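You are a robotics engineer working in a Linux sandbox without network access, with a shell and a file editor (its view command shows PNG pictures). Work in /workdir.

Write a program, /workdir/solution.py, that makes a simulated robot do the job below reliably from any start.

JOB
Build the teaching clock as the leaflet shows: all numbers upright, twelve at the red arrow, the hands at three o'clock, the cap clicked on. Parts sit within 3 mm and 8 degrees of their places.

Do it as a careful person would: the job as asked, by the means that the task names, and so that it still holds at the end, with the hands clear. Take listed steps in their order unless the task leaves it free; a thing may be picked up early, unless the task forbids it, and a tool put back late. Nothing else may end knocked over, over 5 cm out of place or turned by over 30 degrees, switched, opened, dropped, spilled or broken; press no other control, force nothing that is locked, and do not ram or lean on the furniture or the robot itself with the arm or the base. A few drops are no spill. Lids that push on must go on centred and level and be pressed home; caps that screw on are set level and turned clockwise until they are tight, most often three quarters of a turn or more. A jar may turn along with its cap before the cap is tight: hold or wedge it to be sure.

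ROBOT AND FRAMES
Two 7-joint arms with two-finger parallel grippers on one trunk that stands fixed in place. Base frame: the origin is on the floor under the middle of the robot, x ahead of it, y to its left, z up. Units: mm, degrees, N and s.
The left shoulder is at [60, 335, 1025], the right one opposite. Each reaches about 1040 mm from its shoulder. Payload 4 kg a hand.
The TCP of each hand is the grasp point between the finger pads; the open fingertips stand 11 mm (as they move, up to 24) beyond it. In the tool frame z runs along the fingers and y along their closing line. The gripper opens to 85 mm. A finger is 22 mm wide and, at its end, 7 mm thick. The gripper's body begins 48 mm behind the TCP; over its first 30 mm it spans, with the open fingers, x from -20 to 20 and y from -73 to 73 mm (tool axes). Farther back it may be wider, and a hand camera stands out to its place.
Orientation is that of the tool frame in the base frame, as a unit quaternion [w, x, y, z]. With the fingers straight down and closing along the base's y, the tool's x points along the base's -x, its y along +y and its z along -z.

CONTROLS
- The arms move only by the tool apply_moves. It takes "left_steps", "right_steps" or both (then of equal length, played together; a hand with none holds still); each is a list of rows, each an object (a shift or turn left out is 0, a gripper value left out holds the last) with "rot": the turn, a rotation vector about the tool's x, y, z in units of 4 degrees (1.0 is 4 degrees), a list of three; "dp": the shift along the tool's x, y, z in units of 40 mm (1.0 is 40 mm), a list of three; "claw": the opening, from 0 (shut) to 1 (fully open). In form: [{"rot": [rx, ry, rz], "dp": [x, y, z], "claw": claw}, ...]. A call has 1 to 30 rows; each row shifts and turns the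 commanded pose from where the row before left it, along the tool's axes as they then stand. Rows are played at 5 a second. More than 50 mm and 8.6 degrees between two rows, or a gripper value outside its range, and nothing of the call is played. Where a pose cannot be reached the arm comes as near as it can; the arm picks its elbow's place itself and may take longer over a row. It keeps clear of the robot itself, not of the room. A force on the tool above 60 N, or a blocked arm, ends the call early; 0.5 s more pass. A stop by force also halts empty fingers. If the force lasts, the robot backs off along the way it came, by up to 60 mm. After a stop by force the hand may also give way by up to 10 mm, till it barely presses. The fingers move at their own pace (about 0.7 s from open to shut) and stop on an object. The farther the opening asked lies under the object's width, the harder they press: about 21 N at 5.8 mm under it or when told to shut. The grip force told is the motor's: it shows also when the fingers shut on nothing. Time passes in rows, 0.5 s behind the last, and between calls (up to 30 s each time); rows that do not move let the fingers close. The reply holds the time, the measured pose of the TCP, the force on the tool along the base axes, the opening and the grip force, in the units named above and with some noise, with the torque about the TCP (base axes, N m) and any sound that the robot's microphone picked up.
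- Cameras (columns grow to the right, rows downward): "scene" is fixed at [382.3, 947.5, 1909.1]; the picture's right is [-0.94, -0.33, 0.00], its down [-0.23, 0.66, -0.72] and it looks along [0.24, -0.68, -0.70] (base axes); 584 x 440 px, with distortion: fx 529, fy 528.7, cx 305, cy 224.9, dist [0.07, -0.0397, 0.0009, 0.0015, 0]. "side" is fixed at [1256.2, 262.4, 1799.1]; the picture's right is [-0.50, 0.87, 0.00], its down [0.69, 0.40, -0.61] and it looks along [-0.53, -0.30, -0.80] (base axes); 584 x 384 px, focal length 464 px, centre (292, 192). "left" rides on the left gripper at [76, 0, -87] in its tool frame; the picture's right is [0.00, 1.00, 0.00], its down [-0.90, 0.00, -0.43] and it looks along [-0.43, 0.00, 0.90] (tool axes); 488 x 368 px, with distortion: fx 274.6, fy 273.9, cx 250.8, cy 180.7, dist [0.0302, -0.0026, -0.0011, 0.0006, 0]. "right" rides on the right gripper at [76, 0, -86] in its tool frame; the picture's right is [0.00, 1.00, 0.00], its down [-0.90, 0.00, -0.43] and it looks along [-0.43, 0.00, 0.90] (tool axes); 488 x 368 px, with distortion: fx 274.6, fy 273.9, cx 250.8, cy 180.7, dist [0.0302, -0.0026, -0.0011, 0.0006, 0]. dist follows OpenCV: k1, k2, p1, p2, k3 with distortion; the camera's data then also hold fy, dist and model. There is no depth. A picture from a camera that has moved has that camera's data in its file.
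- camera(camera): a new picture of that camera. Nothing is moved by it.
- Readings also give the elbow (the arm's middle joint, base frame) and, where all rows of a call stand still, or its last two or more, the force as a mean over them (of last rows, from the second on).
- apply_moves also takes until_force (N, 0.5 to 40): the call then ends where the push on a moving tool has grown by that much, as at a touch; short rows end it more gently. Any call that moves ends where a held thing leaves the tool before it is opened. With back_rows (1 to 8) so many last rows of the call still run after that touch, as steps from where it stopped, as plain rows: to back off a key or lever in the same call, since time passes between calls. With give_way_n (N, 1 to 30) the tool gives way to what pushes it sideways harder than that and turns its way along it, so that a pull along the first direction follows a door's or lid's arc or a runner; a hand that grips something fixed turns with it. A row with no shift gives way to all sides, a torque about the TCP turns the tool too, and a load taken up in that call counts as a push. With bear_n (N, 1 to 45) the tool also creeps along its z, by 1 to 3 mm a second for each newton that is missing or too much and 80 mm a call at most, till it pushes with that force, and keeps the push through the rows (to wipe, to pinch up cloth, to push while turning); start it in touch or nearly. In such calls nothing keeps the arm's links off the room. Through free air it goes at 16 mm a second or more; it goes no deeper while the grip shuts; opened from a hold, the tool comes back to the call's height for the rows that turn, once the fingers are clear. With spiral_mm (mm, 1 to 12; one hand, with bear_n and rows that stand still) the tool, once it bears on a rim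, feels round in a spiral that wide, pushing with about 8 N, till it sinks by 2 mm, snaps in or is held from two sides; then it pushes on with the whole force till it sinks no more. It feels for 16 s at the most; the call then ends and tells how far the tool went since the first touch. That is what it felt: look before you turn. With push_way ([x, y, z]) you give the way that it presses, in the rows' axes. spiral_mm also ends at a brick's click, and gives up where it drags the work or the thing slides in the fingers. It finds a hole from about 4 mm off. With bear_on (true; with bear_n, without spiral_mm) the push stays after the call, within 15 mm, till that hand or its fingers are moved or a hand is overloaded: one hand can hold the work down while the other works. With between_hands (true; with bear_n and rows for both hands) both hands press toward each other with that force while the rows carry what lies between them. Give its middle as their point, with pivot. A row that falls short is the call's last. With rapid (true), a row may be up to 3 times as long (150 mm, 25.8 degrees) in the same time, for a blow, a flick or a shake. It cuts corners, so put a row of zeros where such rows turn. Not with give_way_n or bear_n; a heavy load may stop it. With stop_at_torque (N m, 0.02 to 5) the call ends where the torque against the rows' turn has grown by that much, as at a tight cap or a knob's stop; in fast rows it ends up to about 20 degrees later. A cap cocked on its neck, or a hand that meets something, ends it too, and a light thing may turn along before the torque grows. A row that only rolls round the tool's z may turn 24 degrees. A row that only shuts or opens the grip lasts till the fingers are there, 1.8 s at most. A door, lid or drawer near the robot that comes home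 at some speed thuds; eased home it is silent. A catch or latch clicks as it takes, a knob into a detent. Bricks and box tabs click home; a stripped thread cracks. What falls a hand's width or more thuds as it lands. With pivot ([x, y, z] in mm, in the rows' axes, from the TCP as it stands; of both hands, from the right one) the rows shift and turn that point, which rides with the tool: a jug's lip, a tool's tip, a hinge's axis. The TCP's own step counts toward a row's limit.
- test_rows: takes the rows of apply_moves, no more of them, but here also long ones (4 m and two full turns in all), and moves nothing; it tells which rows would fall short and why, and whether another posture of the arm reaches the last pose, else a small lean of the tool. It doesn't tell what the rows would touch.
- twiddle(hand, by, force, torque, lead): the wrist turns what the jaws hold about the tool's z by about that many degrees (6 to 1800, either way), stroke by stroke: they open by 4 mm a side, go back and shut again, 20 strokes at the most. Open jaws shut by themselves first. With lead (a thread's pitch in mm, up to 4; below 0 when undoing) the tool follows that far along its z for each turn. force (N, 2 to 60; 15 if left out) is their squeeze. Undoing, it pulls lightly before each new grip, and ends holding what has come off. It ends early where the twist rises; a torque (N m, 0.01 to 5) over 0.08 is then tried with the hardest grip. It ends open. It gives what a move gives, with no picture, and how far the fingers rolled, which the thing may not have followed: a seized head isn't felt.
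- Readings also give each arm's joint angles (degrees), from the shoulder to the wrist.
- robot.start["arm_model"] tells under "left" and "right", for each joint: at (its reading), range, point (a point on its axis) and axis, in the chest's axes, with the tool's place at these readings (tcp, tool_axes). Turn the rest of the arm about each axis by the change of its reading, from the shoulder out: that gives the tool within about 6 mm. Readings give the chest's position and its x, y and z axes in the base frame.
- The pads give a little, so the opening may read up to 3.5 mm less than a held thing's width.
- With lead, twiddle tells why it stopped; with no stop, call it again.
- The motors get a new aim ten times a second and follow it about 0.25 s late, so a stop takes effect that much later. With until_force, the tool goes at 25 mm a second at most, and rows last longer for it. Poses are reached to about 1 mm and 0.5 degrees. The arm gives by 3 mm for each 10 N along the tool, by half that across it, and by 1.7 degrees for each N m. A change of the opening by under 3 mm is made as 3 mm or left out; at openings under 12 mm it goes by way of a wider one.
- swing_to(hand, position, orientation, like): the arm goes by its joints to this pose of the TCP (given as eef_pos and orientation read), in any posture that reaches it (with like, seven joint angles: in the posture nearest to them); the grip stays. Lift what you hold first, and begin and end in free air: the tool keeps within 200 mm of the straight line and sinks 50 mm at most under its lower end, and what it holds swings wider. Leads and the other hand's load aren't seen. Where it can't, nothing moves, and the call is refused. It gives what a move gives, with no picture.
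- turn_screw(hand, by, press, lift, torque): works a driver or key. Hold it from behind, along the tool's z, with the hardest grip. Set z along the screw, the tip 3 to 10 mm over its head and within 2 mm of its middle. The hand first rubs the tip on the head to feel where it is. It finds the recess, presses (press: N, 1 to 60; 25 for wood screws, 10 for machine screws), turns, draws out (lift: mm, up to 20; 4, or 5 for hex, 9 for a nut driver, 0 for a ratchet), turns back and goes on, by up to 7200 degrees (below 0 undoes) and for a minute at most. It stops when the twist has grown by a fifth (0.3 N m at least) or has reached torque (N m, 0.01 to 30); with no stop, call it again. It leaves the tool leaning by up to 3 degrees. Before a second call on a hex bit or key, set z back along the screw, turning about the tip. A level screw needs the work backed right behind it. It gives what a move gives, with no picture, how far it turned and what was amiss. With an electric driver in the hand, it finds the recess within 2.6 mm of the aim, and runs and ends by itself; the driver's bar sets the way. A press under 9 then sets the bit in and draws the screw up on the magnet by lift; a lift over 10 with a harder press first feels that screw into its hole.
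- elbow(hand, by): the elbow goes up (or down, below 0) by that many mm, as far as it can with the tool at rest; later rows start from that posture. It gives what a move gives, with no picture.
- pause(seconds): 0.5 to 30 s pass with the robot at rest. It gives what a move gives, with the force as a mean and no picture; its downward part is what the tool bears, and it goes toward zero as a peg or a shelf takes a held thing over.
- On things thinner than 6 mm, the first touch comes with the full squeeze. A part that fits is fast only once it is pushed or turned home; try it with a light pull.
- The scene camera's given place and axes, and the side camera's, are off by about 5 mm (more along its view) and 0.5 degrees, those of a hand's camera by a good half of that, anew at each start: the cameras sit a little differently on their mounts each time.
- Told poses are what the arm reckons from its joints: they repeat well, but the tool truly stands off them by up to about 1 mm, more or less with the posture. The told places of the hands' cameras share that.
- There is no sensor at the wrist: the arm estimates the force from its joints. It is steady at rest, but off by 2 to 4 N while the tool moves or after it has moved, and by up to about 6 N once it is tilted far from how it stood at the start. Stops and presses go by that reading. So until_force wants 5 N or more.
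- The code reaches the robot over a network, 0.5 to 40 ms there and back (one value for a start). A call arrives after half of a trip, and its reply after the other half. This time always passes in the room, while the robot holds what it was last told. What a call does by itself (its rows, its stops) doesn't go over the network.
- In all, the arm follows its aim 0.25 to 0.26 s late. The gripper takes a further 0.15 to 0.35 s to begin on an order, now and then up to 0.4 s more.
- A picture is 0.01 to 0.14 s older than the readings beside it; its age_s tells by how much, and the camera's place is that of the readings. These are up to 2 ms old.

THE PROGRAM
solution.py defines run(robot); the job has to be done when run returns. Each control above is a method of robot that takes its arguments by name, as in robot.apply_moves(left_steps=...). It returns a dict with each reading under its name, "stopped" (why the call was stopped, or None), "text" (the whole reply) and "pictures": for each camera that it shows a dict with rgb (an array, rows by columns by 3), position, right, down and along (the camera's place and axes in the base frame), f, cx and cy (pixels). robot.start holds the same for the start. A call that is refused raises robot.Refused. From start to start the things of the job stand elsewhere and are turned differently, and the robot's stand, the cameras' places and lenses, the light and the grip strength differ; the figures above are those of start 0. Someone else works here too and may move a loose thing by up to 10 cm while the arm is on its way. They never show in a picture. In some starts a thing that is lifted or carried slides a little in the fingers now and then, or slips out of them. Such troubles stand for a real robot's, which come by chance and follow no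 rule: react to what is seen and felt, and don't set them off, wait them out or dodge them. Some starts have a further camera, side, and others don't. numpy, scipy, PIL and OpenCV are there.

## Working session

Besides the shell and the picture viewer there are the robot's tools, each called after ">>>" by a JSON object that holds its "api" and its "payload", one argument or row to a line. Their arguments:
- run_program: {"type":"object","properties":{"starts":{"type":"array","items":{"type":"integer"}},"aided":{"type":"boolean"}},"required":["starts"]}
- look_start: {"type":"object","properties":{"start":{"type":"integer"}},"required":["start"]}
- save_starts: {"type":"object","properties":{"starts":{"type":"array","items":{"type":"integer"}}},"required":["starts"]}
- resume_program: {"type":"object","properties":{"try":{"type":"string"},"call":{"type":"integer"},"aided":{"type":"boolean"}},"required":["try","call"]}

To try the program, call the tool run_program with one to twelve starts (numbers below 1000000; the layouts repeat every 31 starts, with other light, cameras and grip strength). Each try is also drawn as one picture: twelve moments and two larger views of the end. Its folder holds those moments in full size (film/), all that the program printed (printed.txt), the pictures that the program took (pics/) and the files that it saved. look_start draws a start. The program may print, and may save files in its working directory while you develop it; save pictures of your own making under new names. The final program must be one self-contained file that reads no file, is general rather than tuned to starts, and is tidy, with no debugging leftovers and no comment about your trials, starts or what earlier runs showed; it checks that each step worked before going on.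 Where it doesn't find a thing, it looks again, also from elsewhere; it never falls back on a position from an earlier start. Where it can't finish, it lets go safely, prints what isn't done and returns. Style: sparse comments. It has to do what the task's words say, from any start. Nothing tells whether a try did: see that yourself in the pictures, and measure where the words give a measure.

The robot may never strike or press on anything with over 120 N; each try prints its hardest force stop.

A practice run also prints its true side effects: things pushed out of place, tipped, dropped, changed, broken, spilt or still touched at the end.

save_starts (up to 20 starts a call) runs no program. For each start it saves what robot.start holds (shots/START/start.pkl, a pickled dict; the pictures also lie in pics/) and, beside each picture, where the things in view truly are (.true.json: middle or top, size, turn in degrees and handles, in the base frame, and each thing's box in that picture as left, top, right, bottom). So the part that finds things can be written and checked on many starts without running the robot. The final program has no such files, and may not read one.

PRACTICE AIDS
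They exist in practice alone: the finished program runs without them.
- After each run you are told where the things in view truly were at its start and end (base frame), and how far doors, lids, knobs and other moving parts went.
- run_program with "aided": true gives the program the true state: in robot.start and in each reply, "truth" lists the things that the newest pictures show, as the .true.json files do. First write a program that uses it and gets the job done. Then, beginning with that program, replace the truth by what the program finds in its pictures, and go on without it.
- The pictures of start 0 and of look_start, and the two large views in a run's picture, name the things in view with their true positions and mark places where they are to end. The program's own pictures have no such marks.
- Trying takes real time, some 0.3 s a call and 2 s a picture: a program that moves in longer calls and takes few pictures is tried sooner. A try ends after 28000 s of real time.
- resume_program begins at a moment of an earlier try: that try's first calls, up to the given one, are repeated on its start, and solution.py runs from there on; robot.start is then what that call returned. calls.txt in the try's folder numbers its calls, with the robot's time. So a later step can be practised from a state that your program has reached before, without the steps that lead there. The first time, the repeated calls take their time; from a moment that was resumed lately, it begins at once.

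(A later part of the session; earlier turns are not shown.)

```bash
cd /workdir && cat src/d_parts.py src/e_see.py
```

```text
# ---------------------------------------------------------------- the parts

COLOURS = ("red", "yellow", "green", "blue", "black")
DIGITS = """
..++##++.. ...++#+... ..++##++.. ...+##++.. .....+##+. .+#####++. ...+###+.. .+######+. ...++++... ...++++...
.+######.. ..+####... .+######+. .+######+. ....+###+. .########. ..######+. +########+ .+######+. ..#####+..
.+##++##+. .+#####... .###++###. .###++###. ....####+. .###+++++. .+###+##+. .+++++###+ .###++###. .#######+.
.##+..###. .##+##+... .##+..+##. .##+..+##. ...+####+. .##+...... .###..+++. ......+##. .##+..+##. .##+..###.
+##+..+##. .+..##+... .++...+##. ..+...+##. ..+##+##+. .##+...... .##+...... ......##+. .##+..+##. +##...+##.
+##+..+##+ ....##+... ......###. ......###. ..+#++##+. .###+##+.. +##+++++.. .....+##.. .###..###. +##...+##+
+##+..+##+ ....###... .....+##+. ....+###+. .+##.+##+. .#######+. +#######+. ....+##+.. .+######+. +##+..+##+
+##+..+##+ ....###... ....+###.. ...+###+.. .+#+..##+. .########. +###++###. ....+##... .+######+. .###++###+
+##+..+##+ ....###... ...+###... ....++##+. +##+.+##+. .+++..+##+ +##+..+##+ ...+##+... .+##++##+. .+#######+
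+##+..+##+ ....###... ..+###.... ......+##+ +##++####+ ......+##+ +##+..+##+ ...+##.... .##+..+##+ ..++#++##+
+##+..+##. ....###... .+###..... .++....##+ ########## ......+##+ +##+..+##+ ...###.... +##+..+##+ ......+##.
.##+.+###. ....###... .###+..... +##+..+##+ ++++#####+ +##+..+##+ .###..+##+ ...##+.... +##+..+##+ .++...+##.
.+######+. ..++###++. +####++++. .###++###. .....+##+. .###++###. .+#######. ..+##+.... .###++###. .###++##+.
..+####+.. .########+ +########+ .+######+. ......##+. .+######+. ..+#####+. ..+##+.... .+######+. .+#####+..
...++++... .+#######+ +#######+. ..++##++.. ......+++. ..+####+.. ...++#++.. ..+#+..... ..+####+.. ..+###+...
"""


def slab(outline, low, high):
    return np.vstack([np.c_[outline, np.full(len(outline), z)] for z in (low, high)])


def circle(radius, corners=24):
    return polar(radius, np.arange(corners) * 360 / corners)[:, :2]


def oblong(x, y):
    return np.array([[x, y], [x, -y], [-x, -y], [-x, y]], float)


def filled(piece, step):
    """Points throughout a convex piece."""
    points = lattice(*[np.linspace(low, high, int((high - low) / step) + 2)
                       for low, high in zip(piece.min(0), piece.max(0))]).reshape(-1, 3)
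    planes = ConvexHull(piece).equations
    return np.vstack([piece, points[(points @ planes[:, :3].T + planes[:, 3] < 0.01).all(1)]])


class Part:
    """A part's shape as convex pieces; z is up and y toward twelve when it sits in the clock.

    Twins are turns that keep the shape and only move the mark; spins change nothing at all.
    It stands on any of its bases, and goes home to its seat by a straight stroke from above.
    """

    twins = spins = np.eye(3)[None]
    bases = [-UP]
    mark = None

    def __init__(self, name, colour, pieces, seat, stroke):
        self.name, self.colour, self.pieces, self.stroke = name, colour, pieces, stroke
        self.seats = seat @ frame(self.spins)
        self.corners = np.vstack(pieces)
        self.middle = (self.corners.min(0) + self.corners.max(0)) / 2
        self.points = np.vstack([filled(piece, 4) for piece in pieces])
        self.grasps, self.widths, self.risks = np.zeros((0, 4, 4)), np.zeros(0), np.zeros(0)

    def add_grasps(self, closing, width, flat, heights, backs=(0,), risk=0.0):
        """Tool poses round one closing line, with the fingertips ending near the part's axis.

        Flat gives the half sizes of the faces that the pads meet.
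        """
        upward = UP if abs(closing[2]) < 0.5 else polar(1, 0)
        across = np.cross(upward, closing)
        turns = rotation(np.outer(np.arange(0, 360, 10), closing)) @ np.column_stack([across, closing, -upward])
        grasps = np.concatenate([frame(turns, height * upward - (FINGERTIP + back) * turns[:, :, 2])
                                 for height in heights for back in backs])
        patch = lattice(*[np.linspace(-half, half, 12) for half in flat]).reshape(-1, 2) @ [across, upward]
        x, _, z = np.moveaxis(carry(inverse(grasps), patch), -1, 0)
        area = ((abs(x) < 10.5) & (z < FINGERTIP - 0.5)).mean(1) * 4 * max(flat[0], 10) * flat[1]
        x, y, z = np.moveaxis(carry(inverse(grasps), self.points), -1, 0)
        fouled = (abs(x) < 12.5) & (abs(y) > width / 2 + 0.5) & (z < FINGERTIP + 1.2) | (z < -25)
        good = (area > 70) & ~fouled.any(1)
        self.grasps = np.concatenate([self.grasps, grasps[good]])
        self.widths = np.r_[self.widths, np.full(good.sum(), width)]
        self.risks = np.r_[self.risks, risk + (110 / area[good]) ** 2]

    def levelled(self, pose):
        """The pose turned the least way to rest on a face, and the angle of that turn."""
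        bases = pose[:3, :3] @ np.hstack(self.twins @ np.transpose(self.bases))
        lowest = bases[:, bases[2].argmin()]
        return frame(aligning(lowest, -UP) @ pose[:3, :3], origin(pose)), angle_between(lowest, -UP)


class Block(Part):
    def __init__(self, number):
        hexagon = number % 3 == 1
        if hexagon:
            outline, foot, top = (circle(16.1 - inset, 6) for inset in (0, 2.3, 1.1))
            sides, group = polar(1, np.arange(30, 360, 60)), "D6"
        else:
            x, y, group = (10.5, 16, "D2") if number % 3 == 2 else (13, 13, "O")
            outline, foot, top = (oblong(x - inset, y - inset) for inset in (0, 2, 1))
            sides = polar(1, np.arange(0, 360, 90))
        body = np.vstack([slab(outline, -11, 12), slab(foot, -13, -11), slab(top, 12, 13)])
        seat = frame(p=polar(POCKET_RING, 30 * number, 13 - POCKET_DEPTH))
        colour = COLOURS[(number - 1) // 3]
        super().__init__(f"block {number}", colour, [body], seat, POCKET_DEPTH)
        self.twins, self.bases = Rotation.create_group(group).as_matrix(), [-UP, *sides]

        halves = (outline @ sides[:, :2].T).max(0)
        points = lattice(np.arange(-8.25, 8.3, 0.75), np.arange(-11.25, 11.3, 0.75), [13]).reshape(-1, 3)
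        points = points[(points @ sides.T < halves - 2).all(1)]
        ink = sample(numeral(number), points[:, :2] * [10, -10] + 119.5)
        self.mark = points, -ink if colour == "yellow" else ink

        heights, backs = np.arange(-4, 11, 2), (-4, 0, 4)
        for side, half, other in zip(sides, halves, np.roll(halves, 1)):
            self.add_grasps(side, 2 * half, (8 if hexagon else other, 12), heights, backs)
        for corner in polar(1, np.arange(0, 360, 60)) if hexagon else []:
            self.add_grasps(corner, 32, (2, 12), heights, backs, risk=1.5)
        for end in (UP, -UP):
            self.add_grasps(end, 26, (9.5, 11), (-3, 0, 3), backs)


class Pointer(Part):
    """A hand of the clock. It shows the time with either side up."""

    bases = [-UP, UP]

    def __init__(self, name, colour, length, half, angle, level):
        blade = np.array([[0, length], [half, length - 14], [half, 0], [-half, 0], [-half, length - 14]])
        tail = np.array([[5, 0], [8, -23], [-8, -23], [-5, 0]])
        pieces = [slab(circle(12), -6, 6), slab(blade, -3.8, -2.3), slab(tail, -3.8, -2.3)]
        super().__init__(name, colour, pieces, frame(yawed(-angle), UP * (level + 6)), AXLE_HEIGHT - level)
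        self.seats = self.seats @ frame(rotation([[0, 0, 0], [0, 180, 0]]))
        for closing in polar(1, np.arange(22.5, 360, 45)):
            self.add_grasps(closing, 23.2, (4.6, 6), np.arange(-4, 5, 1), (-3, 0), risk=0.5 * closing[1] ** 2)


class Cap(Part):
    twins, spins = np.array([np.eye(3), DOWNWARD]), yawed(np.arange(0, 360, 15))
    bases = [-UP, polar(1, 0), polar(1, 180)]

    def __init__(self):
        body = np.vstack([slab(circle(10), -8, 5.5), slab(circle(6), 6, 7.2), slab(circle(2), 6, 8)])
        super().__init__("cap", "black", [body], frame(p=UP * 33), AXLE_HEIGHT - 25)
        points = polar(np.array([[1], [2.5], [6], [7.5]]), np.arange(0, 360, 20), -8).reshape(-1, 3)
        self.mark = points, 1.0 * (norm(points[:, :2]) > AXLE_RADIUS)
        for closing in polar(1, np.array([90, 270])):
            self.add_grasps(closing, 20, (2, 7), np.arange(-6, 5, 1.5), (-5, -2.5, 0, 2.5))

    def levelled(self, pose):
        axis = pose[:3, 2]
        level = unit(axis * ([0, 0, 1] if abs(axis[2]) > 0.7 else [1, 1, 0]))
        return frame(aligning(axis, level) @ pose[:3, :3], origin(pose)), angle_between(axis, level) / 3


def numeral(number):
    """An underlined number as it is printed on a block, at ten pixels to the mm."""
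    font = np.float32([[".+#".index(c) for c in row] for row in DIGITS.split()]).reshape(15, 10, 10)
    glyphs = np.hstack([font[:, int(digit)] for digit in str(number)])
    width, height = (120, 156) if number < 10 else (176, 114)
    top, left = 106 - height // 2, 120 - width // 2
    ink = np.zeros((240, 240), np.float32)
    ink[top:top + height, left:left + width] = cv2.resize(glyphs, (width, height))
    ink[200:218, 55:185] = 2
    return cv2.GaussianBlur(ink, (0, 0), 6)


def all_parts():
    hands = [Pointer("hour hand", "red", 46, 8, 90, 0), Pointer("minute hand", "blue", 69, 5, 0, 12)]
    return [Block(number) for number in range(1, 13)] + hands + [Cap()]


# ---------------------------------------------------------------- the parts in pictures

COMPASS = polar(1, np.arange(0, 360, 11.25))[:, :2]


def colour_masks(rgb):
    """Sorts the pixels by their colour as against the wood's."""
    logs = np.log(cv2.GaussianBlur(rgb, (0, 0), 0.7) + 4)
    red, blue = logs[..., 0] - logs[..., 1], logs[..., 2] - logs[..., 1]
    woody = (red > 0.1) & (red < 0.5) & (blue < -0.2) & (blue > -0.7) & (logs[..., 1] > 4.2)
    wood = np.median(logs[woody], 0) if woody.sum() > 500 else np.log([175, 135, 90])
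    red, blue, light = red - wood[0] + wood[1], blue - wood[2] + wood[1], logs[..., 0] - wood[0]
    warmth = blue + 2 * red
    return {"red": (red > 0.2) & ((warmth > 1.05) | (warmth > 0.6) & (light > -0.15)),
            "yellow": (warmth < -0.24) & (blue < -0.1) & (red > -0.17),
            "green": (warmth < -0.3) & (red < -0.17) & (blue < 0.25),
            "blue": ((blue > 0.55) | (blue > 0.4) & (red < -0.36)) & (warmth > -0.6),
            "black": (light < -0.35) & (blue < 0.6) & (abs(warmth) < 0.35) & (blue - 0.35 * light > 0.38),
            "wood": (abs(warmth) < 0.2) & (blue < 0.17) & (blue > -0.5) & (light > -0.9)}


class Blob:
    """A patch of one colour in a view."""

    def __init__(self, view, outline):
        self.view, self.hull = view, cv2.convexHull(outline)[:, 0]
        moments = cv2.moments(self.hull)
        self.middle = np.array([moments["m10"], moments["m01"]]) / moments["m00"]
        self.extent = (self.hull @ COMPASS.T).max(0) + 0.5
        self.ray = unit(view.pose[:3, :3] @ view.rays(self.middle))
        self.spot = view.ground(self.middle, BENCH_HEIGHT + 20)
        self.area = moments["m00"] * (dot(self.spot - view.eye, view.pose[:3, 2]) / view.focal) ** 2
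        self.whole = (self.hull.min() > 1 and (self.hull < np.subtract(view.size, 2)).all()
                      and not view.hidden[self.hull[:, 1], self.hull[:, 0]].any())


def blobs(view, colour):
    mask = cv2.morphologyEx(view.masks[colour].astype(np.uint8), cv2.MORPH_CLOSE, np.ones((3, 3)))
    if colour == "black":
        mask = cv2.morphologyEx(mask, cv2.MORPH_OPEN, np.ones((5, 5)))
    outlines = cv2.findContours(mask, cv2.RETR_EXTERNAL, cv2.CHAIN_APPROX_SIMPLE)[0]
    found = [Blob(view, outline) for outline in outlines if cv2.contourArea(outline) > 60]
    least, most = (200, 750) if colour == "black" else (400, 3000)
    return [blob for blob in found if blob.whole and least < blob.area < most]


def meeting(patches):
    """Where the rays through the blobs meet."""
    level = 0.01 * np.outer(UP, UP)
    across = np.array([np.eye(3) - np.outer(blob.ray, blob.ray) for blob in patches])
    pulls = sum(a @ blob.view.eye for a, blob in zip(across, patches))
    return np.linalg.solve(across.sum(0) + level, pulls + level @ UP * (BENCH_HEIGHT + 20))


def pixel_motion(view, points, centre, normals):
    """The points' places along the normals in the picture, and their change with a step of the part."""
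    pose = view.pose
    local = (points - origin(pose)) @ pose[:3, :3]
    slope = dot(local[..., :2], normals) / local[..., 2]
    way = np.concatenate([np.broadcast_to(normals, local[..., :2].shape), -slope[..., None]], -1) @ pose[:3, :3].T
    way *= view.focal / local[..., 2:]
    change = np.concatenate([way, np.radians(np.cross(points - centre, way))], -1)
    return slope * view.focal + normals @ view.centre, change


def rough_poses(part, patches):
    """The few poses, out of many first guesses, whose outlines best fill the blobs."""
    standing = np.array([aligning(base, -UP) for base in part.bases[:3]])
    turns = (yawed(np.arange(0, 360, 30))[:, None] @ standing).reshape(-1, 3, 3)
    turns = np.concatenate([turns, Rotation.random(30, random_state=0).as_matrix()])
    poses = frame(turns, meeting(patches) - turns @ part.middle)
    for softness in np.geomspace(6, 1, 14):
        corners, errors, changes = carry(poses, part.corners), [], []
        for blob in patches:
            outermost = (blob.view.project(corners) @ COMPASS.T).argmax(1)
            points = np.take_along_axis(corners, outermost[..., None], 1)
            place, change = pixel_motion(blob.view, points, origin(poses)[:, None], COMPASS)
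            errors.append(blob.extent - place)
            changes.append(change)
        errors, changes = np.concatenate(errors, 1), np.concatenate(changes, 1)
        errors -= np.median(errors, 1, keepdims=True).clip(-1.2, 0.6)
        weighted = np.swapaxes(changes / (1 + (errors[..., None] / softness) ** 2), 1, 2)
        steps = np.linalg.solve(weighted @ changes + 0.15 * np.eye(6), weighted @ errors[..., None])
        poses = nudged(poses, steps[..., 0])
    misfit, chosen = np.log1p(errors ** 2).mean(1), []
    for pose in poses[misfit.argsort()][:np.sum(misfit < misfit.min() + 0.5)]:
        if all(norm(offset(other @ frame(part.twins), pose)).min() > 12 for other in chosen):
            chosen.append(pose)
    return chosen[:3]


def outline_points(part, pose, view):
    """Points on the part's outline in a view, in its own frame, with the outward normals in the picture."""
    flats = [view.project(carry(pose, piece)).astype(np.float32) for piece in part.pieces]
    rings = [cv2.convexHull(flat, returnPoints=False)[:, 0] for flat in flats]
    points, normals = [], []
    for piece, flat, ring in zip(part.pieces, flats, rings):
        others = [f[r] for f, r in zip(flats, rings) if f is not flat]
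        for a, b in zip(ring, np.roll(ring, -1)):
            edge = flat[b] - flat[a]
            count = min(int(norm(edge) / 2.5 + 0.4), 60)
            for share in (np.arange(count) + 0.5) / max(count, 1):
                pixel = tuple(map(float, flat[a] + share * edge))
                if all(cv2.pointPolygonTest(other, pixel, True) < -2.5 for other in others):
                    points.append(piece[a] + share * (piece[b] - piece[a]))
                    normals.append(unit(np.array([edge[1], -edge[0]])))
    points, normals = np.reshape(points, (-1, 3)), np.reshape(normals, (-1, 2))
    _, y, z = carry(inverse(view.tool) @ pose, points).T
    off_pads = (abs(y) < view.opening / 2 - 1.8) | (z > FINGERTIP + 1)
    return points[off_pads], normals[off_pads]


def contrast(view, pixels, normals):
    """How sharply the picture changes across the pixels, from 0 to 1."""
    inner, outer = (np.log(sample(view.rgb, pixels + step * normals) + 25) for step in (-1.3, 1.3))
    return np.nan_to_num(np.tanh(norm(outer - inner) / 0.45))


def find_edges(view, colour, pixels, normals, search):
    """How far out along each normal the colour ends, or any edge lies if no colour is given.

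    Not a number where no clear edge is near.
    """
    steps = np.arange(-search - 2, search + 2.1, 0.5)
    strips = pixels[:, None] + steps[:, None] * normals[:, None]
    if colour is None:
        sharp = contrast(view, strips, normals[:, None])
        peaks = (sharp[:, 4:-4] >= np.maximum(sharp[:, 3:-5], sharp[:, 5:-3])) & (sharp[:, 4:-4] > 0.25)
        fall = peaks * (2 + sharp[:, 4:-4] - 0.1 * abs(steps[4:-4]))
    else:
        inside = (-2 * np.log(sample(view.rgb, strips)[..., 0] + 10) if colour == "black"
                  else sample(view.masks[colour].astype(np.float32), strips))
        fall = np.nan_to_num(inside[:, :-8] + inside[:, 2:-6] - inside[:, 6:-2] - inside[:, 8:])
    best = (fall - 0.03 * abs(steps[4:-4])).argmax(1)
    shift, clear = steps[4:-4][best], fall[np.arange(len(best)), best] > 1.3
    across = np.arange(-3, 3.1, 0.5)
    for _ in range(2):
        strips = pixels[:, None] + (shift[:, None] + across)[..., None] * normals[:, None]
        rgb = sample(view.rgb, strips) ** 2 / 255
        inner, outer = rgb[:, :2].mean(1, keepdims=True), rgb[:, -2:].mean(1, keepdims=True)
        share = dot(rgb - outer, inner - outer) / (dot(inner - outer, inner - outer) + 1)
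        distinct = norm(inner - outer)[:, 0] > 8
        shift = shift + distinct * np.nan_to_num(0.5 * share.clip(0, 1).sum(1) - 3.25)
    return np.where(clear & (distinct | (colour is None)), shift, np.nan)


def numeral_misfit(block, pose, view):
    """Rows of the number's misfit and of its change with a step of the block, scaled like an edge's."""
    flat, ink = block.mark
    points = carry(pose, flat)
    around = view.project(points) + np.array([[0, 0], [1, 0], [0, 1], [-1, 0], [0, -1]])[:, None]
    grey = sample(view.rgb, around)[..., int(block.colour == "red")]
    if facing(block, pose, view.eye) < 0.3 or not np.isfinite(grey).all():
        return np.zeros((0, 7))
    rows = np.c_[-grey[0], pixel_motion(view, points, origin(pose), (grey[1:3] - grey[3:]).T / 2)[1]]
    shading = np.c_[np.ones(len(flat)), flat[:, :2]]
    basis = np.c_[ink[:, None] * shading, shading]
    shares = np.linalg.lstsq(basis, rows, rcond=None)[0]
    rows, depth = rows - basis @ shares, -shares[0, 0]
    return rows / (2 * depth) if depth > max(0.8 * rows[:, 0].std(), 4) else rows[:0]


def refine(part, guess, views, doubt=(9, 9, 9, 30, 30, 30), axes=np.eye(3), read=False, close=False):
    """Fits the outline, and a number that has been read, to the views; gives the share of it on an edge too.

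    Doubt is that of the guess, along and about the axes. A close guess takes any edge, whatever its colour.
    """
    trust = np.kron(np.eye(2), axes) / np.asarray(doubt, float)
    trust, pose = trust @ trust.T, guess
    for search in (5, 4, 3, 3, 2) if close else (10, 7, 5, 3, 3, 2):
        errors, changes = [], []
        for view in views:
            points, normals = outline_points(part, pose, view)
            points = carry(pose, points)
            errors.append(find_edges(view, None if close else part.colour, view.project(points), normals, search))
            changes.append(pixel_motion(view, points, origin(pose), normals)[1])
        errors, changes = np.nan_to_num(np.concatenate(errors), nan=99), np.concatenate(changes)
        weighted = changes.T / (1 + (errors / (0.3 * search)) ** 2) * (errors < 99)
        pull, stiffness = weighted @ errors - trust @ offset(pose, guess), weighted @ changes + trust
        if read and isinstance(part, Block):
            rows = np.vstack([numeral_misfit(part, pose, view) for view in views])
            pull, stiffness = pull + rows[:, 0] @ rows[:, 1:], stiffness + rows[:, 1:].T @ rows[:, 1:]
        pose = nudged(pose, np.linalg.solve(stiffness, pull))
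    return pose, np.exp(-errors ** 2 / 2).sum() / max(len(errors), 1)


def facing(part, poses, eyes):
    """The cosine of the angle at which the marked face is seen."""
    middle = part.mark[0].mean(0)
    return dot(poses[..., :3, :3] @ unit(middle), unit(eyes - carry(poses, middle[None])[..., 0, :]))


def legibility(part, poses, views):
    """How well the mark shows at each pose, and how squarely its face was seen."""
    points, ink = part.mark
    shifts = lattice(*[np.linspace(-1.2, 1.2, 5)] * 2, [0]).reshape(-1, 1, 1, 3)
    wanted, total, weight = unit(ink - ink.mean()), 0, 0
    for view in views:
        grey = view.colours(carry(poses, points + shifts))[..., int(part.colour == "red")]
        grey = grey / grey.mean(-1, keepdims=True) - 1
        match = (grey @ wanted / np.hypot(norm(grey), 0.06 * len(ink) ** 0.5)).max(0)
        shown = (facing(part, poses, view.eye) - 0.15).clip(0) * np.isfinite(match)
        total, weight = total + shown * np.nan_to_num(match), weight + shown
    return total / (weight + 0.03), weight


def in_fingers(part, guess, view):
    """The pose of a held part and how well it fits. If it slides between the pads, it is most likely downward."""
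    closing = view.tool[:3, 1]
    across = unit(np.cross(closing, -UP))
    axes = np.column_stack([across, closing, np.cross(across, closing)])

    def fitted(start):
        pose, fit = refine(part, start, [view], (0.25, 0.5, 0.7, 0.5, 0.4, 0.7), axes, read=True, close=True)
        match = legibility(part, pose[None], [view])[0][0] if isinstance(part, Block) else 0
        return fit + 0.3 * max(match, 0) - norm(offset(pose, guess)) / 100, fit, pose

    best = fitted(guess)
    if best[1] < 0.65:
        shifts, trials = lattice(np.arange(-6, 7), [0], np.arange(-4, 11)).reshape(-1, 3), []
        for turn in lattice((-6, 0, 6), np.arange(-30, 31, 6), (-5, 0, 5)).reshape(-1, 3):
            turned = nudged(guess, np.r_[0, 0, 0, axes @ turn])
            points, normals = outline_points(part, turned, view)
            pixels = view.project(carry(turned, points) + (shifts @ axes.T)[:, None])
            sharp = contrast(view, pixels, normals).mean(1) - norm(shifts * [3, 0, 1]) / 100
            trials.append((sharp.max() - norm(turn * [2, 1, 2]) / 200, shifted(turned, axes @ shifts[sharp.argmax()])))
        for _, start in sorted(trials, key=lambda trial: -trial[0])[:4]:
            slid = fitted(start)
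            best = slid if slid[0] > best[0] + 0.08 else best
    return best[2], best[1]


def settle(part, guess, views, read=False):
    """Refines a pose, taking it as resting on a face where that fits about as well."""
    pose, fit = refine(part, guess, views, read=read)
    level, tilt = part.levelled(pose)
    if tilt < 10:
        level, level_fit = refine(part, level, views, (9, 9, 9, 0.001, 0.001, 30), read=read)
        if level_fit > fit - 0.06 or tilt < 3.5:
            return level, level_fit + 0.04
    return pose, fit


class Guess:
    """Where a loose part is thought to be."""

    def __init__(self, part, pose):
        self.part, self.pose = part, pose
        self.fit, self.score, self.scores = 0.0, 1.0, {part: 1.0}

    @property
    def middle(self):
        return carry(self.pose, self.part.middle[None])[0]


class Sighting(Guess):
    """A part's pose as the views show it. Until its mark is read, it may be any of the open twins."""

    def __init__(self, part, guess, views):
        super().__init__(part, guess)
        self.read, self.open = True, []
        self.pose, self.fit = settle(part, guess, views)
        self.score = self.fit
        if part.mark is not None:
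            twins = self.pose @ frame(part.twins)
            if isinstance(part, Cap):
                twins[1] = settle(part, twins[1], views)[0]
            match, shown = legibility(part, twins, views)
            self.read = match.max() > max(0.68, np.sort(match)[-2] + 0.06)
            odds = match if self.read else match - 2 * shown * (match < 0.5) - 0.02 * abs(twins[:, 2, 2])
            self.pose, self.fit = settle(part, twins[odds.argmax()], views, self.read)
            self.open = [] if self.read else twins[(shown < 0.25) | (match > 0.5)]
            self.score = self.fit + (0.4 * max(match.max() - 0.3, 0) if self.read or len(self.open) else -0.2)


def identify(parts, patches, views):
    """The likeliest sighting of the blobs, with the scores of all the parts that they might be."""
    sightings = [Sighting(part, pose, views) for part in parts for pose in rough_poses(part, patches)]
    best = max(sightings, key=lambda sighting: sighting.score)
    best.scores = {part: max(s.score for s in sightings if s.part is part) for part in parts}
    return best
```

```bash
cd /workdir && cat src/f_arm.py src/g_bench.py src/h_plan.py
```

```text
# ---------------------------------------------------------------- the arms

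class Link:
    """The robot with its newest readings."""

    def __init__(self, robot):
        self.robot, self.readings, self.clicked = robot, robot.start, False

    def call(self, control, **arguments):
        try:
            reply = getattr(self.robot, control)(**arguments)
        except self.robot.Refused as refusal:
            raise Trouble(f"{control} was refused: {refusal}")
        if "clock" in reply:
            self.readings = reply
        self.clicked |= any(sound in str(reply.get("heard")) for sound in ("snap", "click"))
        return reply


class Arm:
    def __init__(self, link, side):
        self.link, self.side, self.lens = link, side, Lens()
        start = link.robot.start
        model = start["arm_model"][side]
        joints = np.array(model["point"])
        self.shoulder = joints[1] + start["chest position"]
        self.upper, self.fore = norm(joints[3] - joints[1]), norm(joints[5] - joints[3])
        self.wrist = norm(model["tcp"] - joints[5])
        self.span = self.upper + self.fore
        self.base_sense = np.sign(model["axis"][0][2])
        self.roll_sense = -np.sign(np.dot(model["axis"][6], model["tool_axes"][2]))
        self.aim = self.pose
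        self.mount, self.mounts = inverse(self.pose) @ View(start["pictures"][side], self.lens).told, []
        self.rest = self.leaning(self.shoulder + [290, 0.35 * self.shoulder[1], 85], 0, 0)

    def reading(self, name):
        return self.link.readings[f"{self.side}_{name}"]

    @property
    def pose(self):
        turn = Rotation.from_quat(np.roll(self.reading("orientation"), -1))
        return frame(turn.as_matrix(), self.reading("eef_pos"))

    @property
    def opening(self):
        return self.reading("gripper_width")

    def to_wrist(self, T):
        return origin(T) - self.wrist * T[..., :3, 2] - self.shoulder

    def bearing(self, T):
        reach = self.to_wrist(T)
        return np.degrees(np.arctan2(reach[..., 1], reach[..., 0]))

    def posture(self, T):
        """With the elbow up: the stretch of the arm and the twist, bend and roll of the wrist."""
        reach = self.to_wrist(T)
        stretch, along = norm(reach), unit(reach)
        above = unit(UP - along * along[..., 2:])
        part = (stretch ** 2 + self.upper ** 2 - self.fore ** 2) / (2 * stretch)
        rise = np.sqrt((self.upper ** 2 - part ** 2).clip(0))
        forearm = unit(reach - part[..., None] * along - rise[..., None] * above)
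        x, y, z = (T[..., :3, k] for k in range(3))
        side = np.cross(above, along)
        twist = np.degrees(np.arctan2(dot(z, side), dot(z, np.cross(side, forearm))))
        roll = np.degrees(np.arctan2(dot(forearm, y), dot(forearm, x)))
        return stretch, twist, angle_between(forearm, z), roll

    def strain(self, T, slack=0):
        """The cost of a tool pose; infinite where it is out of comfortable reach."""
        stretch, twist, bend, roll = self.posture(T)
        spare = self.span - stretch
        fine = ((spare > 7 - slack / 2) & (stretch > 330) & (bend > 24 - slack) & (bend < 110 + slack)
                & (abs(twist) < 95 + slack) & (abs(roll) < 158 + slack))
        cost = (((35 - spare) / 28).clip(0) ** 2 + ((45 - bend) / 25).clip(0) ** 2
                + ((bend - 95) / 20).clip(0) ** 2 + 0.6 * (roll / 158) ** 4)
        return np.where(fine, cost, np.inf)

    def within_reach(self, T):
        reach = self.to_wrist(T)
        excess = (norm(reach) - self.span + 5).clip(0)
        return shifted(T, -unit(reach * [1, 1, 0]) * 1.1 * excess[..., None])

    def leaning(self, point, lean, roll):
        """A tool pose at the point, with the fingers leaning away from the shoulder."""
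        axis = unit(np.cross(point - self.shoulder, UP))
        return self.from_coordinates(np.r_[point, lean * axis[:2], roll])

    def coordinates(self, T, roll_near=None):
        """Place, lean and roll; straight lines in these keep off the last joint's stop."""
        lean = aligning(-UP, T[:3, 2])
        x = lean.T @ T[:3, 0]
        roll = np.degrees(np.arctan2(x[1], x[0])) - self.bearing(T)
        near = self.posture(T)[3] if roll_near is None else roll_near
        return np.r_[origin(T), rotvec(lean)[:2], near + wrap(roll - near)]

    def from_coordinates(self, c):
        lean = rotation(c[..., 3:] * [1, 1, 0])
        yaw = c[..., 5] + self.bearing(frame(lean @ DOWNWARD, c[..., :3]))
        return frame(lean @ yawed(yaw) @ DOWNWARD, c[..., :3])

    @property
    def here(self):
        return self.coordinates(self.aim, self.roll_sense * self.reading("joint angles")[6])

    def line(self, waypoints, step):
        """Poses from the present aim through waypoints in coordinates, a row apart."""
        corners = np.array([self.here, *waypoints])
        fine = np.vstack([corners[:1], *np.linspace(corners[:-1], corners[1:], 21, axis=1)[:, 1:]])
        poses = self.from_coordinates(fine)
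        steps = offset(poses[1:], poses[:-1])
        rows = np.r_[0, np.cumsum(np.maximum(norm(steps[:, :3]) / step, norm(steps[:, 3:]) / 8.0) + 1e-6)]
        evenly = np.linspace(0, rows[-1], int(rows[-1]) + 2)
        return self.from_coordinates(np.column_stack([np.interp(evenly, rows, column) for column in fine.T]))

    def play(self, poses, opening=None, **options):
        """Plays the poses as rows; gives the reason if the robot stopped early."""
        rows = []
        for step in inverse(poses[:-1]) @ poses[1:]:
            rows.append({"dp": (origin(step) / 40).tolist(), "rot": (rotvec(step[:3, :3]) / 4).tolist()})
        if opening is not None:
            rows[0]["claw"] = float(np.clip(opening / FULL_OPENING, 0, 1))
        for first in range(0, len(rows), 30):
            reply = self.link.call("apply_moves", **{f"{self.side}_steps": rows[first:first + 30]}, **options)
            if reply["stopped"]:
                self.aim = self.pose
                return reply["stopped"]
        if norm(offset(self.pose, poses[-1])) > 3 and not options:
            self.link.call("pause", seconds=0.5)
        lag = 12 if self.reading("joint angles")[3] < 35 else 4
        self.aim = self.pose if "bear_n" in options or norm(offset(self.pose, poses[-1])) > lag else poses[-1]
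        return None

    def move(self, goal, step=45, **options):
        """A short straight move."""
        return self.play(self.line([self.coordinates(goal, self.here[5])], step), **options)

    def shift(self, by, **options):
        return self.move(shifted(self.aim, by), **options)

    def steer(self, goal):
        """Moves until the readings agree with the pose."""
        for _ in range(4):
            error = offset(goal, self.pose)
            if norm(error[:3]) < 0.35 and norm(error[3:]) < 0.35:
                return
            if stopped := self.move(nudged(self.aim, error), step=12):
                raise Trouble(stopped)
        if norm(offset(goal, self.pose)) > 2:
            raise Trouble("the arm does not get to its place")

    def grip(self, opening):
        self.play(np.array([self.aim] * 2), opening)

    def bear_down(self, force, rows=3, **options):
        return self.play(np.array([self.aim] * (rows + 1)), bear_n=force, push_way=(-self.aim[2, :3]).tolist(), **options)

    def swing(self, T):
        """Goes to the pose by the joints, in the posture with the elbow up."""
        stretch, _, bend, roll = self.posture(T)
        elbow = 2 * np.degrees(np.arccos(min(stretch / self.span, 1)))
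        like = [self.base_sense * self.bearing(T), 30, 0, elbow, 0, bend, self.roll_sense * roll]
        self.link.call("swing_to", hand=self.side, position=origin(T).tolist(), like=[float(a) for a in like],
                       orientation=np.roll(Rotation.from_matrix(T[:3, :3]).as_quat(), 1).tolist())
        self.aim = self.pose

    def contorted(self):
        joints = self.reading("joint angles")
        return abs(joints[0]) > 100 or abs(joints[4]) > 125 or joints[5] < 5

    def picture(self):
        view = View(self.link.call("camera", camera=self.side)["pictures"][self.side], self.lens)
        self.mounts.append(inverse(self.pose) @ view.told)
        self.mount = nudged(self.mount, np.median(offset(np.array(self.mounts), self.mount), 0))
        view.tool, view.opening = view.told @ inverse(self.mount), self.opening
        view.hidden = hand_mask(view)
        return view

    def viewpoints(self, target, distance):
        """Tool poses that show the target above the fingers."""
        leans = np.vstack([[0, 0, 0], polar(np.array([[14], [28]]), np.arange(0, 360, 45)).reshape(-1, 3)])
        turns = (rotation(leans)[:, None] @ yawed(np.arange(0, 360, 30)) @ DOWNWARD).reshape(-1, 3, 3)
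        return self.regarding(target, distance, turns)

    def regarding(self, target, distance, turns):
        sight = turns @ self.mount[:3, :3] @ unit(np.array([0, -0.15, 1]))
        return frame(turns, target - distance * sight - turns @ origin(self.mount))


# ---------------------------------------------------------------- the bench and what is in the way

CELL, BENCH_CORNER, BENCH_CELLS = 2.0, np.array([200.0, -800.0]), (440, 860)

# Boxes round the hand in the tool frame. Those of side 1 or -1 ride on a finger, with y from its pad.
FINGER_BOXES = [((-11, 0, -13), (11, 8, FINGERTIP)), ((-20, 0, -30), (20, 22, -13)), ((-20, -15, -78), (20, 45, -30))]
BODY_BOXES = [((-40, -36, -150), (40, 36, -78)), ((-48, -44, -370), (48, 44, -150)), ((55, -18, -120), (98, 18, -78)),
              ((-60, -18, -120), (-36, 18, -76)), ((40, -48, -180), (88, 48, -148))]


class Box:
    def __init__(self, low, high, side=0):
        low, high = np.array([low, high], float) * [1, side or 1, 1]
        self.side, self.middle, self.half = side, (low + high) / 2, abs(high - low) / 2
        self.pad = high[2] == FINGERTIP
        counts = np.ceil(self.half / (3 if self.pad else 8)).astype(int) + 1
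        grid = lattice(*[np.linspace(-1, 1, count) for count in counts]).reshape(-1, 3)
        self.skin = (grid[abs(grid).max(1) == 1] * self.half).astype(np.float32)

    def placed(self, tools, opening):
        middle = self.middle + np.multiply.outer(self.side * np.asarray(opening) / 2, [0, 1, 0])
        return tools @ frame(p=middle)


HAND = ([Box(*box, side) for box in FINGER_BOXES for side in (1, -1)] + [Box(*box) for box in BODY_BOXES])


def hand_mask(view):
    """The pixels that the fingers may cover."""
    mask = np.zeros(view.rgb.shape[:2], np.uint8)
    for box in HAND[:4]:
        pixels = view.project(carry(box.placed(view.tool, view.opening), box.skin))
        cv2.fillConvexPoly(mask, cv2.convexHull(pixels.clip(-2000, 2000).astype(np.int32)), 1)
    mask[-view.size[1] // 6:] = 1
    return cv2.dilate(mask, np.ones((5, 5))) > 0


def hand_bottom(tools, opening):
    boxes = [(box, box.placed(tools, opening)) for box in HAND]
    return np.min([placed[..., 2, 3] - abs(placed[..., 2, :3]) @ box.half for box, placed in boxes], 0)


def cell_middles(every=1):
    return lattice(*[np.arange(0, count, every) * CELL + at for count, at in zip(BENCH_CELLS, BENCH_CORNER)])


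def spread(heights, radius):
    size = 2 * round(radius / CELL) + 1
    shape = cv2.MORPH_ELLIPSE if radius < 20 else cv2.MORPH_RECT
    return cv2.dilate(heights, cv2.getStructuringElement(shape, (size, size)))


def pile(heights, points):
    """Raises the heights under a convex body to its top."""
    footprint = np.zeros(heights.shape, np.uint8)
    cells = np.round((points[:, :2] - BENCH_CORNER) / CELL * 8).astype(np.int32)[:, ::-1]
    cv2.fillConvexPoly(footprint, cv2.convexHull(cells.copy()), 1, shift=3)
    np.maximum(heights, footprint * np.float32(points[:, 2].max()), out=heights)


class Relief:
    """Heights over the bench, widened by the berth that the pads and the rest of the hand keep."""

    def __init__(self, heights):
        self.exact = heights
        self.narrow, self.wide, self.nearby = (spread(heights, radius) for radius in (2, 8, 96))

    @staticmethod
    def above(heights, points):
        cells = ((points[..., :2] - BENCH_CORNER.astype(np.float32)) / CELL + 0.5).astype(np.int32)
        return points[..., 2] - heights[cells[..., 0].clip(0, BENCH_CELLS[0] - 1), cells[..., 1].clip(0, BENCH_CELLS[1] - 1)]

    def clearance(self, tools, opening):
        """How high the hand stays over the relief at each pose, up to 20 mm, and how much of it dips in.

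        Points far above the bench count less, as the heights of unknown things are overrated.
        """
        gap, dips = np.full(len(tools), 20.0), np.zeros(len(tools))
        for box in HAND:
            placed = box.placed(tools, opening).astype(np.float32)
            low = self.above(self.nearby, origin(placed)) - abs(placed[:, 2, :3]) @ box.half < 25
            for some in np.array_split(np.flatnonzero(low), low.sum() // 5000 + 1):
                points = carry(placed[some], box.skin)
                over = self.above(self.narrow, points) if box.pad else self.above(self.wide, points) - 4
                gap[some] = np.minimum(gap[some], over.min(1))
                dips[some] += ((over < 0) * np.exp((BENCH_HEIGHT - points[..., 2]) / 90)).sum(1)
        return gap, dips


class Bench:
    """The bench top with its boards, and the things on it that are no part of the job."""

    def __init__(self, height):
        self.height = height
        self.ground = np.full(BENCH_CELLS, height, np.float32)
        self.taken = np.zeros(BENCH_CELLS, np.float32)
        self.clutter = Relief(self.taken)

    def relief(self, face, placed):
        """The ground with the clock face and the placed parts, given as pairs of part and pose."""
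        heights = self.ground.copy()
        if face is not None:
            pile(heights, carry(face, slab(circle(FACE_RADIUS, 72), 0, 0)))
            pile(heights, carry(face, slab(circle(AXLE_RADIUS), 0, AXLE_HEIGHT)))
        for part, pose in placed:
            for piece in part.pieces:
                pile(heights, carry(pose, piece))
        return Relief(heights)

    def may_hold(self, point, face):
        """Whether a part can lie there: on the bench, near the clock, and not within something tall."""
        return (abs(point[2] - self.height - 25) < 35 and norm((point - origin(face))[:2]) < 640
                and Relief.above(self.taken, point) > -40)

    def chart_boards(self, views, face):
        """The boards are oblongs a little redder than the bench."""
        places = cell_middles()
        points = np.dstack([places, np.full(BENCH_CELLS, self.height + BOARD_HEIGHT)])
        tints = []
        for view in views:
            tint = np.log(view.rgb[..., 0] / view.rgb[..., 2])
            wood = cv2.erode(view.masks["wood"].astype(np.uint8), np.ones((5, 5))) > 0
            tints.append(sample(np.where(wood, tint, np.float32("nan")), view.project(points)))
        seen = np.isfinite(tints) & (norm(places - face[:2, 3]) > FACE_RADIUS + 8)
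        tints, biases = np.where(seen, tints, 0), 0
        for _ in range(5):
            mosaic = (tints - seen * biases).sum(0) / seen.sum(0).clip(1)
            biases = (tints - seen * mosaic).sum((1, 2), keepdims=True) / seen.sum((1, 2), keepdims=True).clip(1)
        known = seen.any(0).astype(np.float32)
        mosaic = (mosaic - cv2.blur(mosaic, (31, 31)) / cv2.blur(known, (31, 31)).clip(0.01)) * known
        around, yaws, scores = lattice(*[np.arange(-190, 191, CELL)] * 2), np.arange(-30, 30.1, 1), []
        for yaw in yaws:
            beyond = (abs(around @ yawed(yaw)[:2, :2]) - BOARD_SIZE / 2).max(-1)
            edge = -beyond * np.exp(-(beyond / 6) ** 2)
            scores.append(cv2.filter2D(mosaic.astype(np.float32), -1, edge / abs(edge).sum()))
        score, yaw = np.max(scores, 0), yaws[np.argmax(scores, 0)]
        self.ground[:] = self.height
        for _ in range(2):
            peak = np.unravel_index(score.argmax(), score.shape)
            board = frame(yawed(yaw[peak]), points[peak])
            if score[peak] > 0.012:
                pile(self.ground, carry(board, slab(oblong(*BOARD_SIZE / 2), 0, 0)))
            score[norm(places - places[peak]) < BOARD_SIZE.min()] = 0

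    def chart_clutter(self, views, face):
        """Carves away the space through which the views show wood, the clock face or a part."""
        places, levels = cell_middles(3), self.height + np.arange(6, 320, 12)
        points = np.stack([np.dstack([places, np.full(places.shape[:2], z)]) for z in levels]).astype(np.float32)
        free, seen = np.zeros((2,) + points.shape[:-1])
        for view in views:
            known = view.masks["wood"].astype(np.uint8)
            hulls = [blob.hull for colour in COLOURS for blob in blobs(view, colour)]
            hulls.append(view.project(carry(face, slab(circle(FACE_RADIUS), 0, 0)))[:24].clip(-2000, 2000))
            for hull in hulls:
                cv2.fillConvexPoly(known, hull.astype(np.int32), 1)
                cv2.polylines(known, [hull.astype(np.int32)], True, 1, 5)
            known = cv2.morphologyEx(cv2.medianBlur(known, 3), cv2.MORPH_OPEN, np.ones((7, 7)))
            _, regions, sizes, _ = cv2.connectedComponentsWithStats(known)
            known = (known * (sizes[regions, cv2.CC_STAT_AREA] > 8000)).astype(np.float32)
            known[view.hidden] = np.nan
            shown = sample(known, view.project(points))
            free, seen = free + (shown > 0.5), seen + np.isfinite(shown)
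        open_ground = free[0] > 0.5 * seen[0]
        front = np.percentile(places[open_ground][:, 0], 2)
        footprint = ~open_ground & (places[..., 0] > front + 40)
        footprint = cv2.morphologyEx(footprint.astype(np.uint8), cv2.MORPH_OPEN, np.ones((2, 2)))
        standing = np.minimum.accumulate(free <= 0.34 * seen, 0).sum(0).astype(np.float32)
        tops = footprint * (self.height + 12 * cv2.dilate(standing * footprint, np.ones((3, 3))))
        closed = cv2.morphologyEx(tops, cv2.MORPH_CLOSE, cv2.getStructuringElement(cv2.MORPH_ELLIPSE, (17, 17)))
        closed, core = (np.kron(a, np.ones((3, 3), np.float32))[1:BENCH_CELLS[0] + 1, 1:BENCH_CELLS[1] + 1]
                        for a in (closed, cv2.erode(tops, np.ones((3, 3)))))
        self.clutter, self.taken = Relief(closed), core


# ---------------------------------------------------------------- choosing grasps

class Move:
    """One carry of a part: by which arm and grasp, from which pose to which, and whether that is its seat."""

    def __init__(self, arm, grasp, width, source, target, final):
        self.arm, self.grasp, self.width = arm, grasp, width
        self.source, self.target, self.final = source, target, final


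class Planner:
    """Finds the cheapest way of a part to its seat, with rests on the dial to take a new grip where needed."""

    REGRIP = 3.0

    def __init__(self, arms, part, face, relief, clutter):
        self.arms, self.part, self.face, self.relief, self.clutter = arms, part, face, relief, clutter

    def costs(self, poses, grasps, widths, slant=1.0, lift=35.0, care=1.0):
        """The cost of holding the part at each pose, by each arm, with each grasp."""
        leans = np.degrees(np.arccos((-poses[:, 2, :3] @ grasps[:, :3, 2].T).clip(-1, 1)))
        slants = np.degrees(np.arcsin(abs(poses[:, 2, :3] @ grasps[:, :3, 1].T).clip(0, 1)))
        p, g = np.nonzero((leans < 63) & (slants < slant))
        tools = poses[p] @ grasps[g]
        strains = np.array([np.maximum(arm.strain(tools), arm.strain(shifted(tools, lift * UP))) for arm in self.arms])
        reached = np.isfinite(strains).any(0)
        p, g, tools, strains = p[reached], g[reached], tools[reached], strains[:, reached]
        gap = self.relief.clearance(tools, widths[g] + LEEWAY)[0]
        clear = gap > 1
        p, g, tools, strains, gap = p[clear], g[clear], tools[clear], strains[:, clear], gap[clear]
        dips = self.clutter.clearance(tools, widths[g] + LEEWAY)[1]
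        cost = (care * (leans[p, g] / 40) ** 2 + (slants[p, g] / 20) ** 2 + ((3.5 - gap) / 2).clip(0) ** 2
                + np.where(dips < 25, 2 * dips ** 0.5, np.inf))
        costs = np.full((len(poses), len(self.arms), len(grasps)), np.inf, np.float32)
        costs[p, :, g] = (strains + cost).T
        return costs

    def rests(self, bases):
        """The free places on the dial, with the part standing on each of the bases."""
        spots, poses = carry(self.face, polar(46, np.arange(22.5, 360, 45))), []
        for base in bases:
            turns = yawed(np.arange(0, 360, 30)) @ aligning(base, -UP)
            poses.append(frame(turns, spots[:, None] + UP * (self.part.corners @ base).max()).reshape(-1, 4, 4))
        poses = np.concatenate(poses)
        return poses[self.relief.above(self.relief.wide, carry(poses, self.part.points)).min(1) > -0.5]

    def next_move(self, pose, ready, shunned):
        """Only a part that is ready may go straight to its seat. Shunned holds tool poses that have failed."""
        part = self.part
        sources, seats = pose @ frame(part.spins), self.face @ part.seats
        take = self.costs(sources, part.grasps, part.widths, slant=40) + part.risks
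        for tool in shunned:
            near = norm(offset(sources[:, None] @ part.grasps, tool) / [9, 9, 2, 25, 25, 25]) < 1
            take += 3 * near[:, None]
        home = self.costs(seats, part.grasps, part.widths, lift=part.stroke + 12, care=2) + 0.5 * part.risks
        targets, totals = seats, take.min(0) + home + (0 if ready else np.inf)
        if totals.min() > self.REGRIP + 2:
            rests = self.rests(part.bases)
            there = self.costs(rests, part.grasps, part.widths) + 0.5 * part.risks
            to_go = self.REGRIP + (there + home.min(0)).min((1, 2))
            for _ in range(2):
                onward = (there + to_go[:, None, None]).min(0)
                to_go = np.minimum(to_go, self.REGRIP + (there + onward).min((1, 2)))
            detours = take.min(0) + there + to_go[:, None, None]
            if detours.min() < totals.min():
                targets, totals = rests, detours
        if not np.isfinite(totals.min()):
            raise Trouble("no grasp is free and within reach")
        target, arm, grasp = np.unravel_index(totals.argmin(), totals.shape)
        self.total = totals.min()
        return Move(self.arms[arm], part.grasps[grasp], part.widths[grasp], sources[take[:, arm, grasp].argmin()],
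                    targets[target], targets is seats)
```

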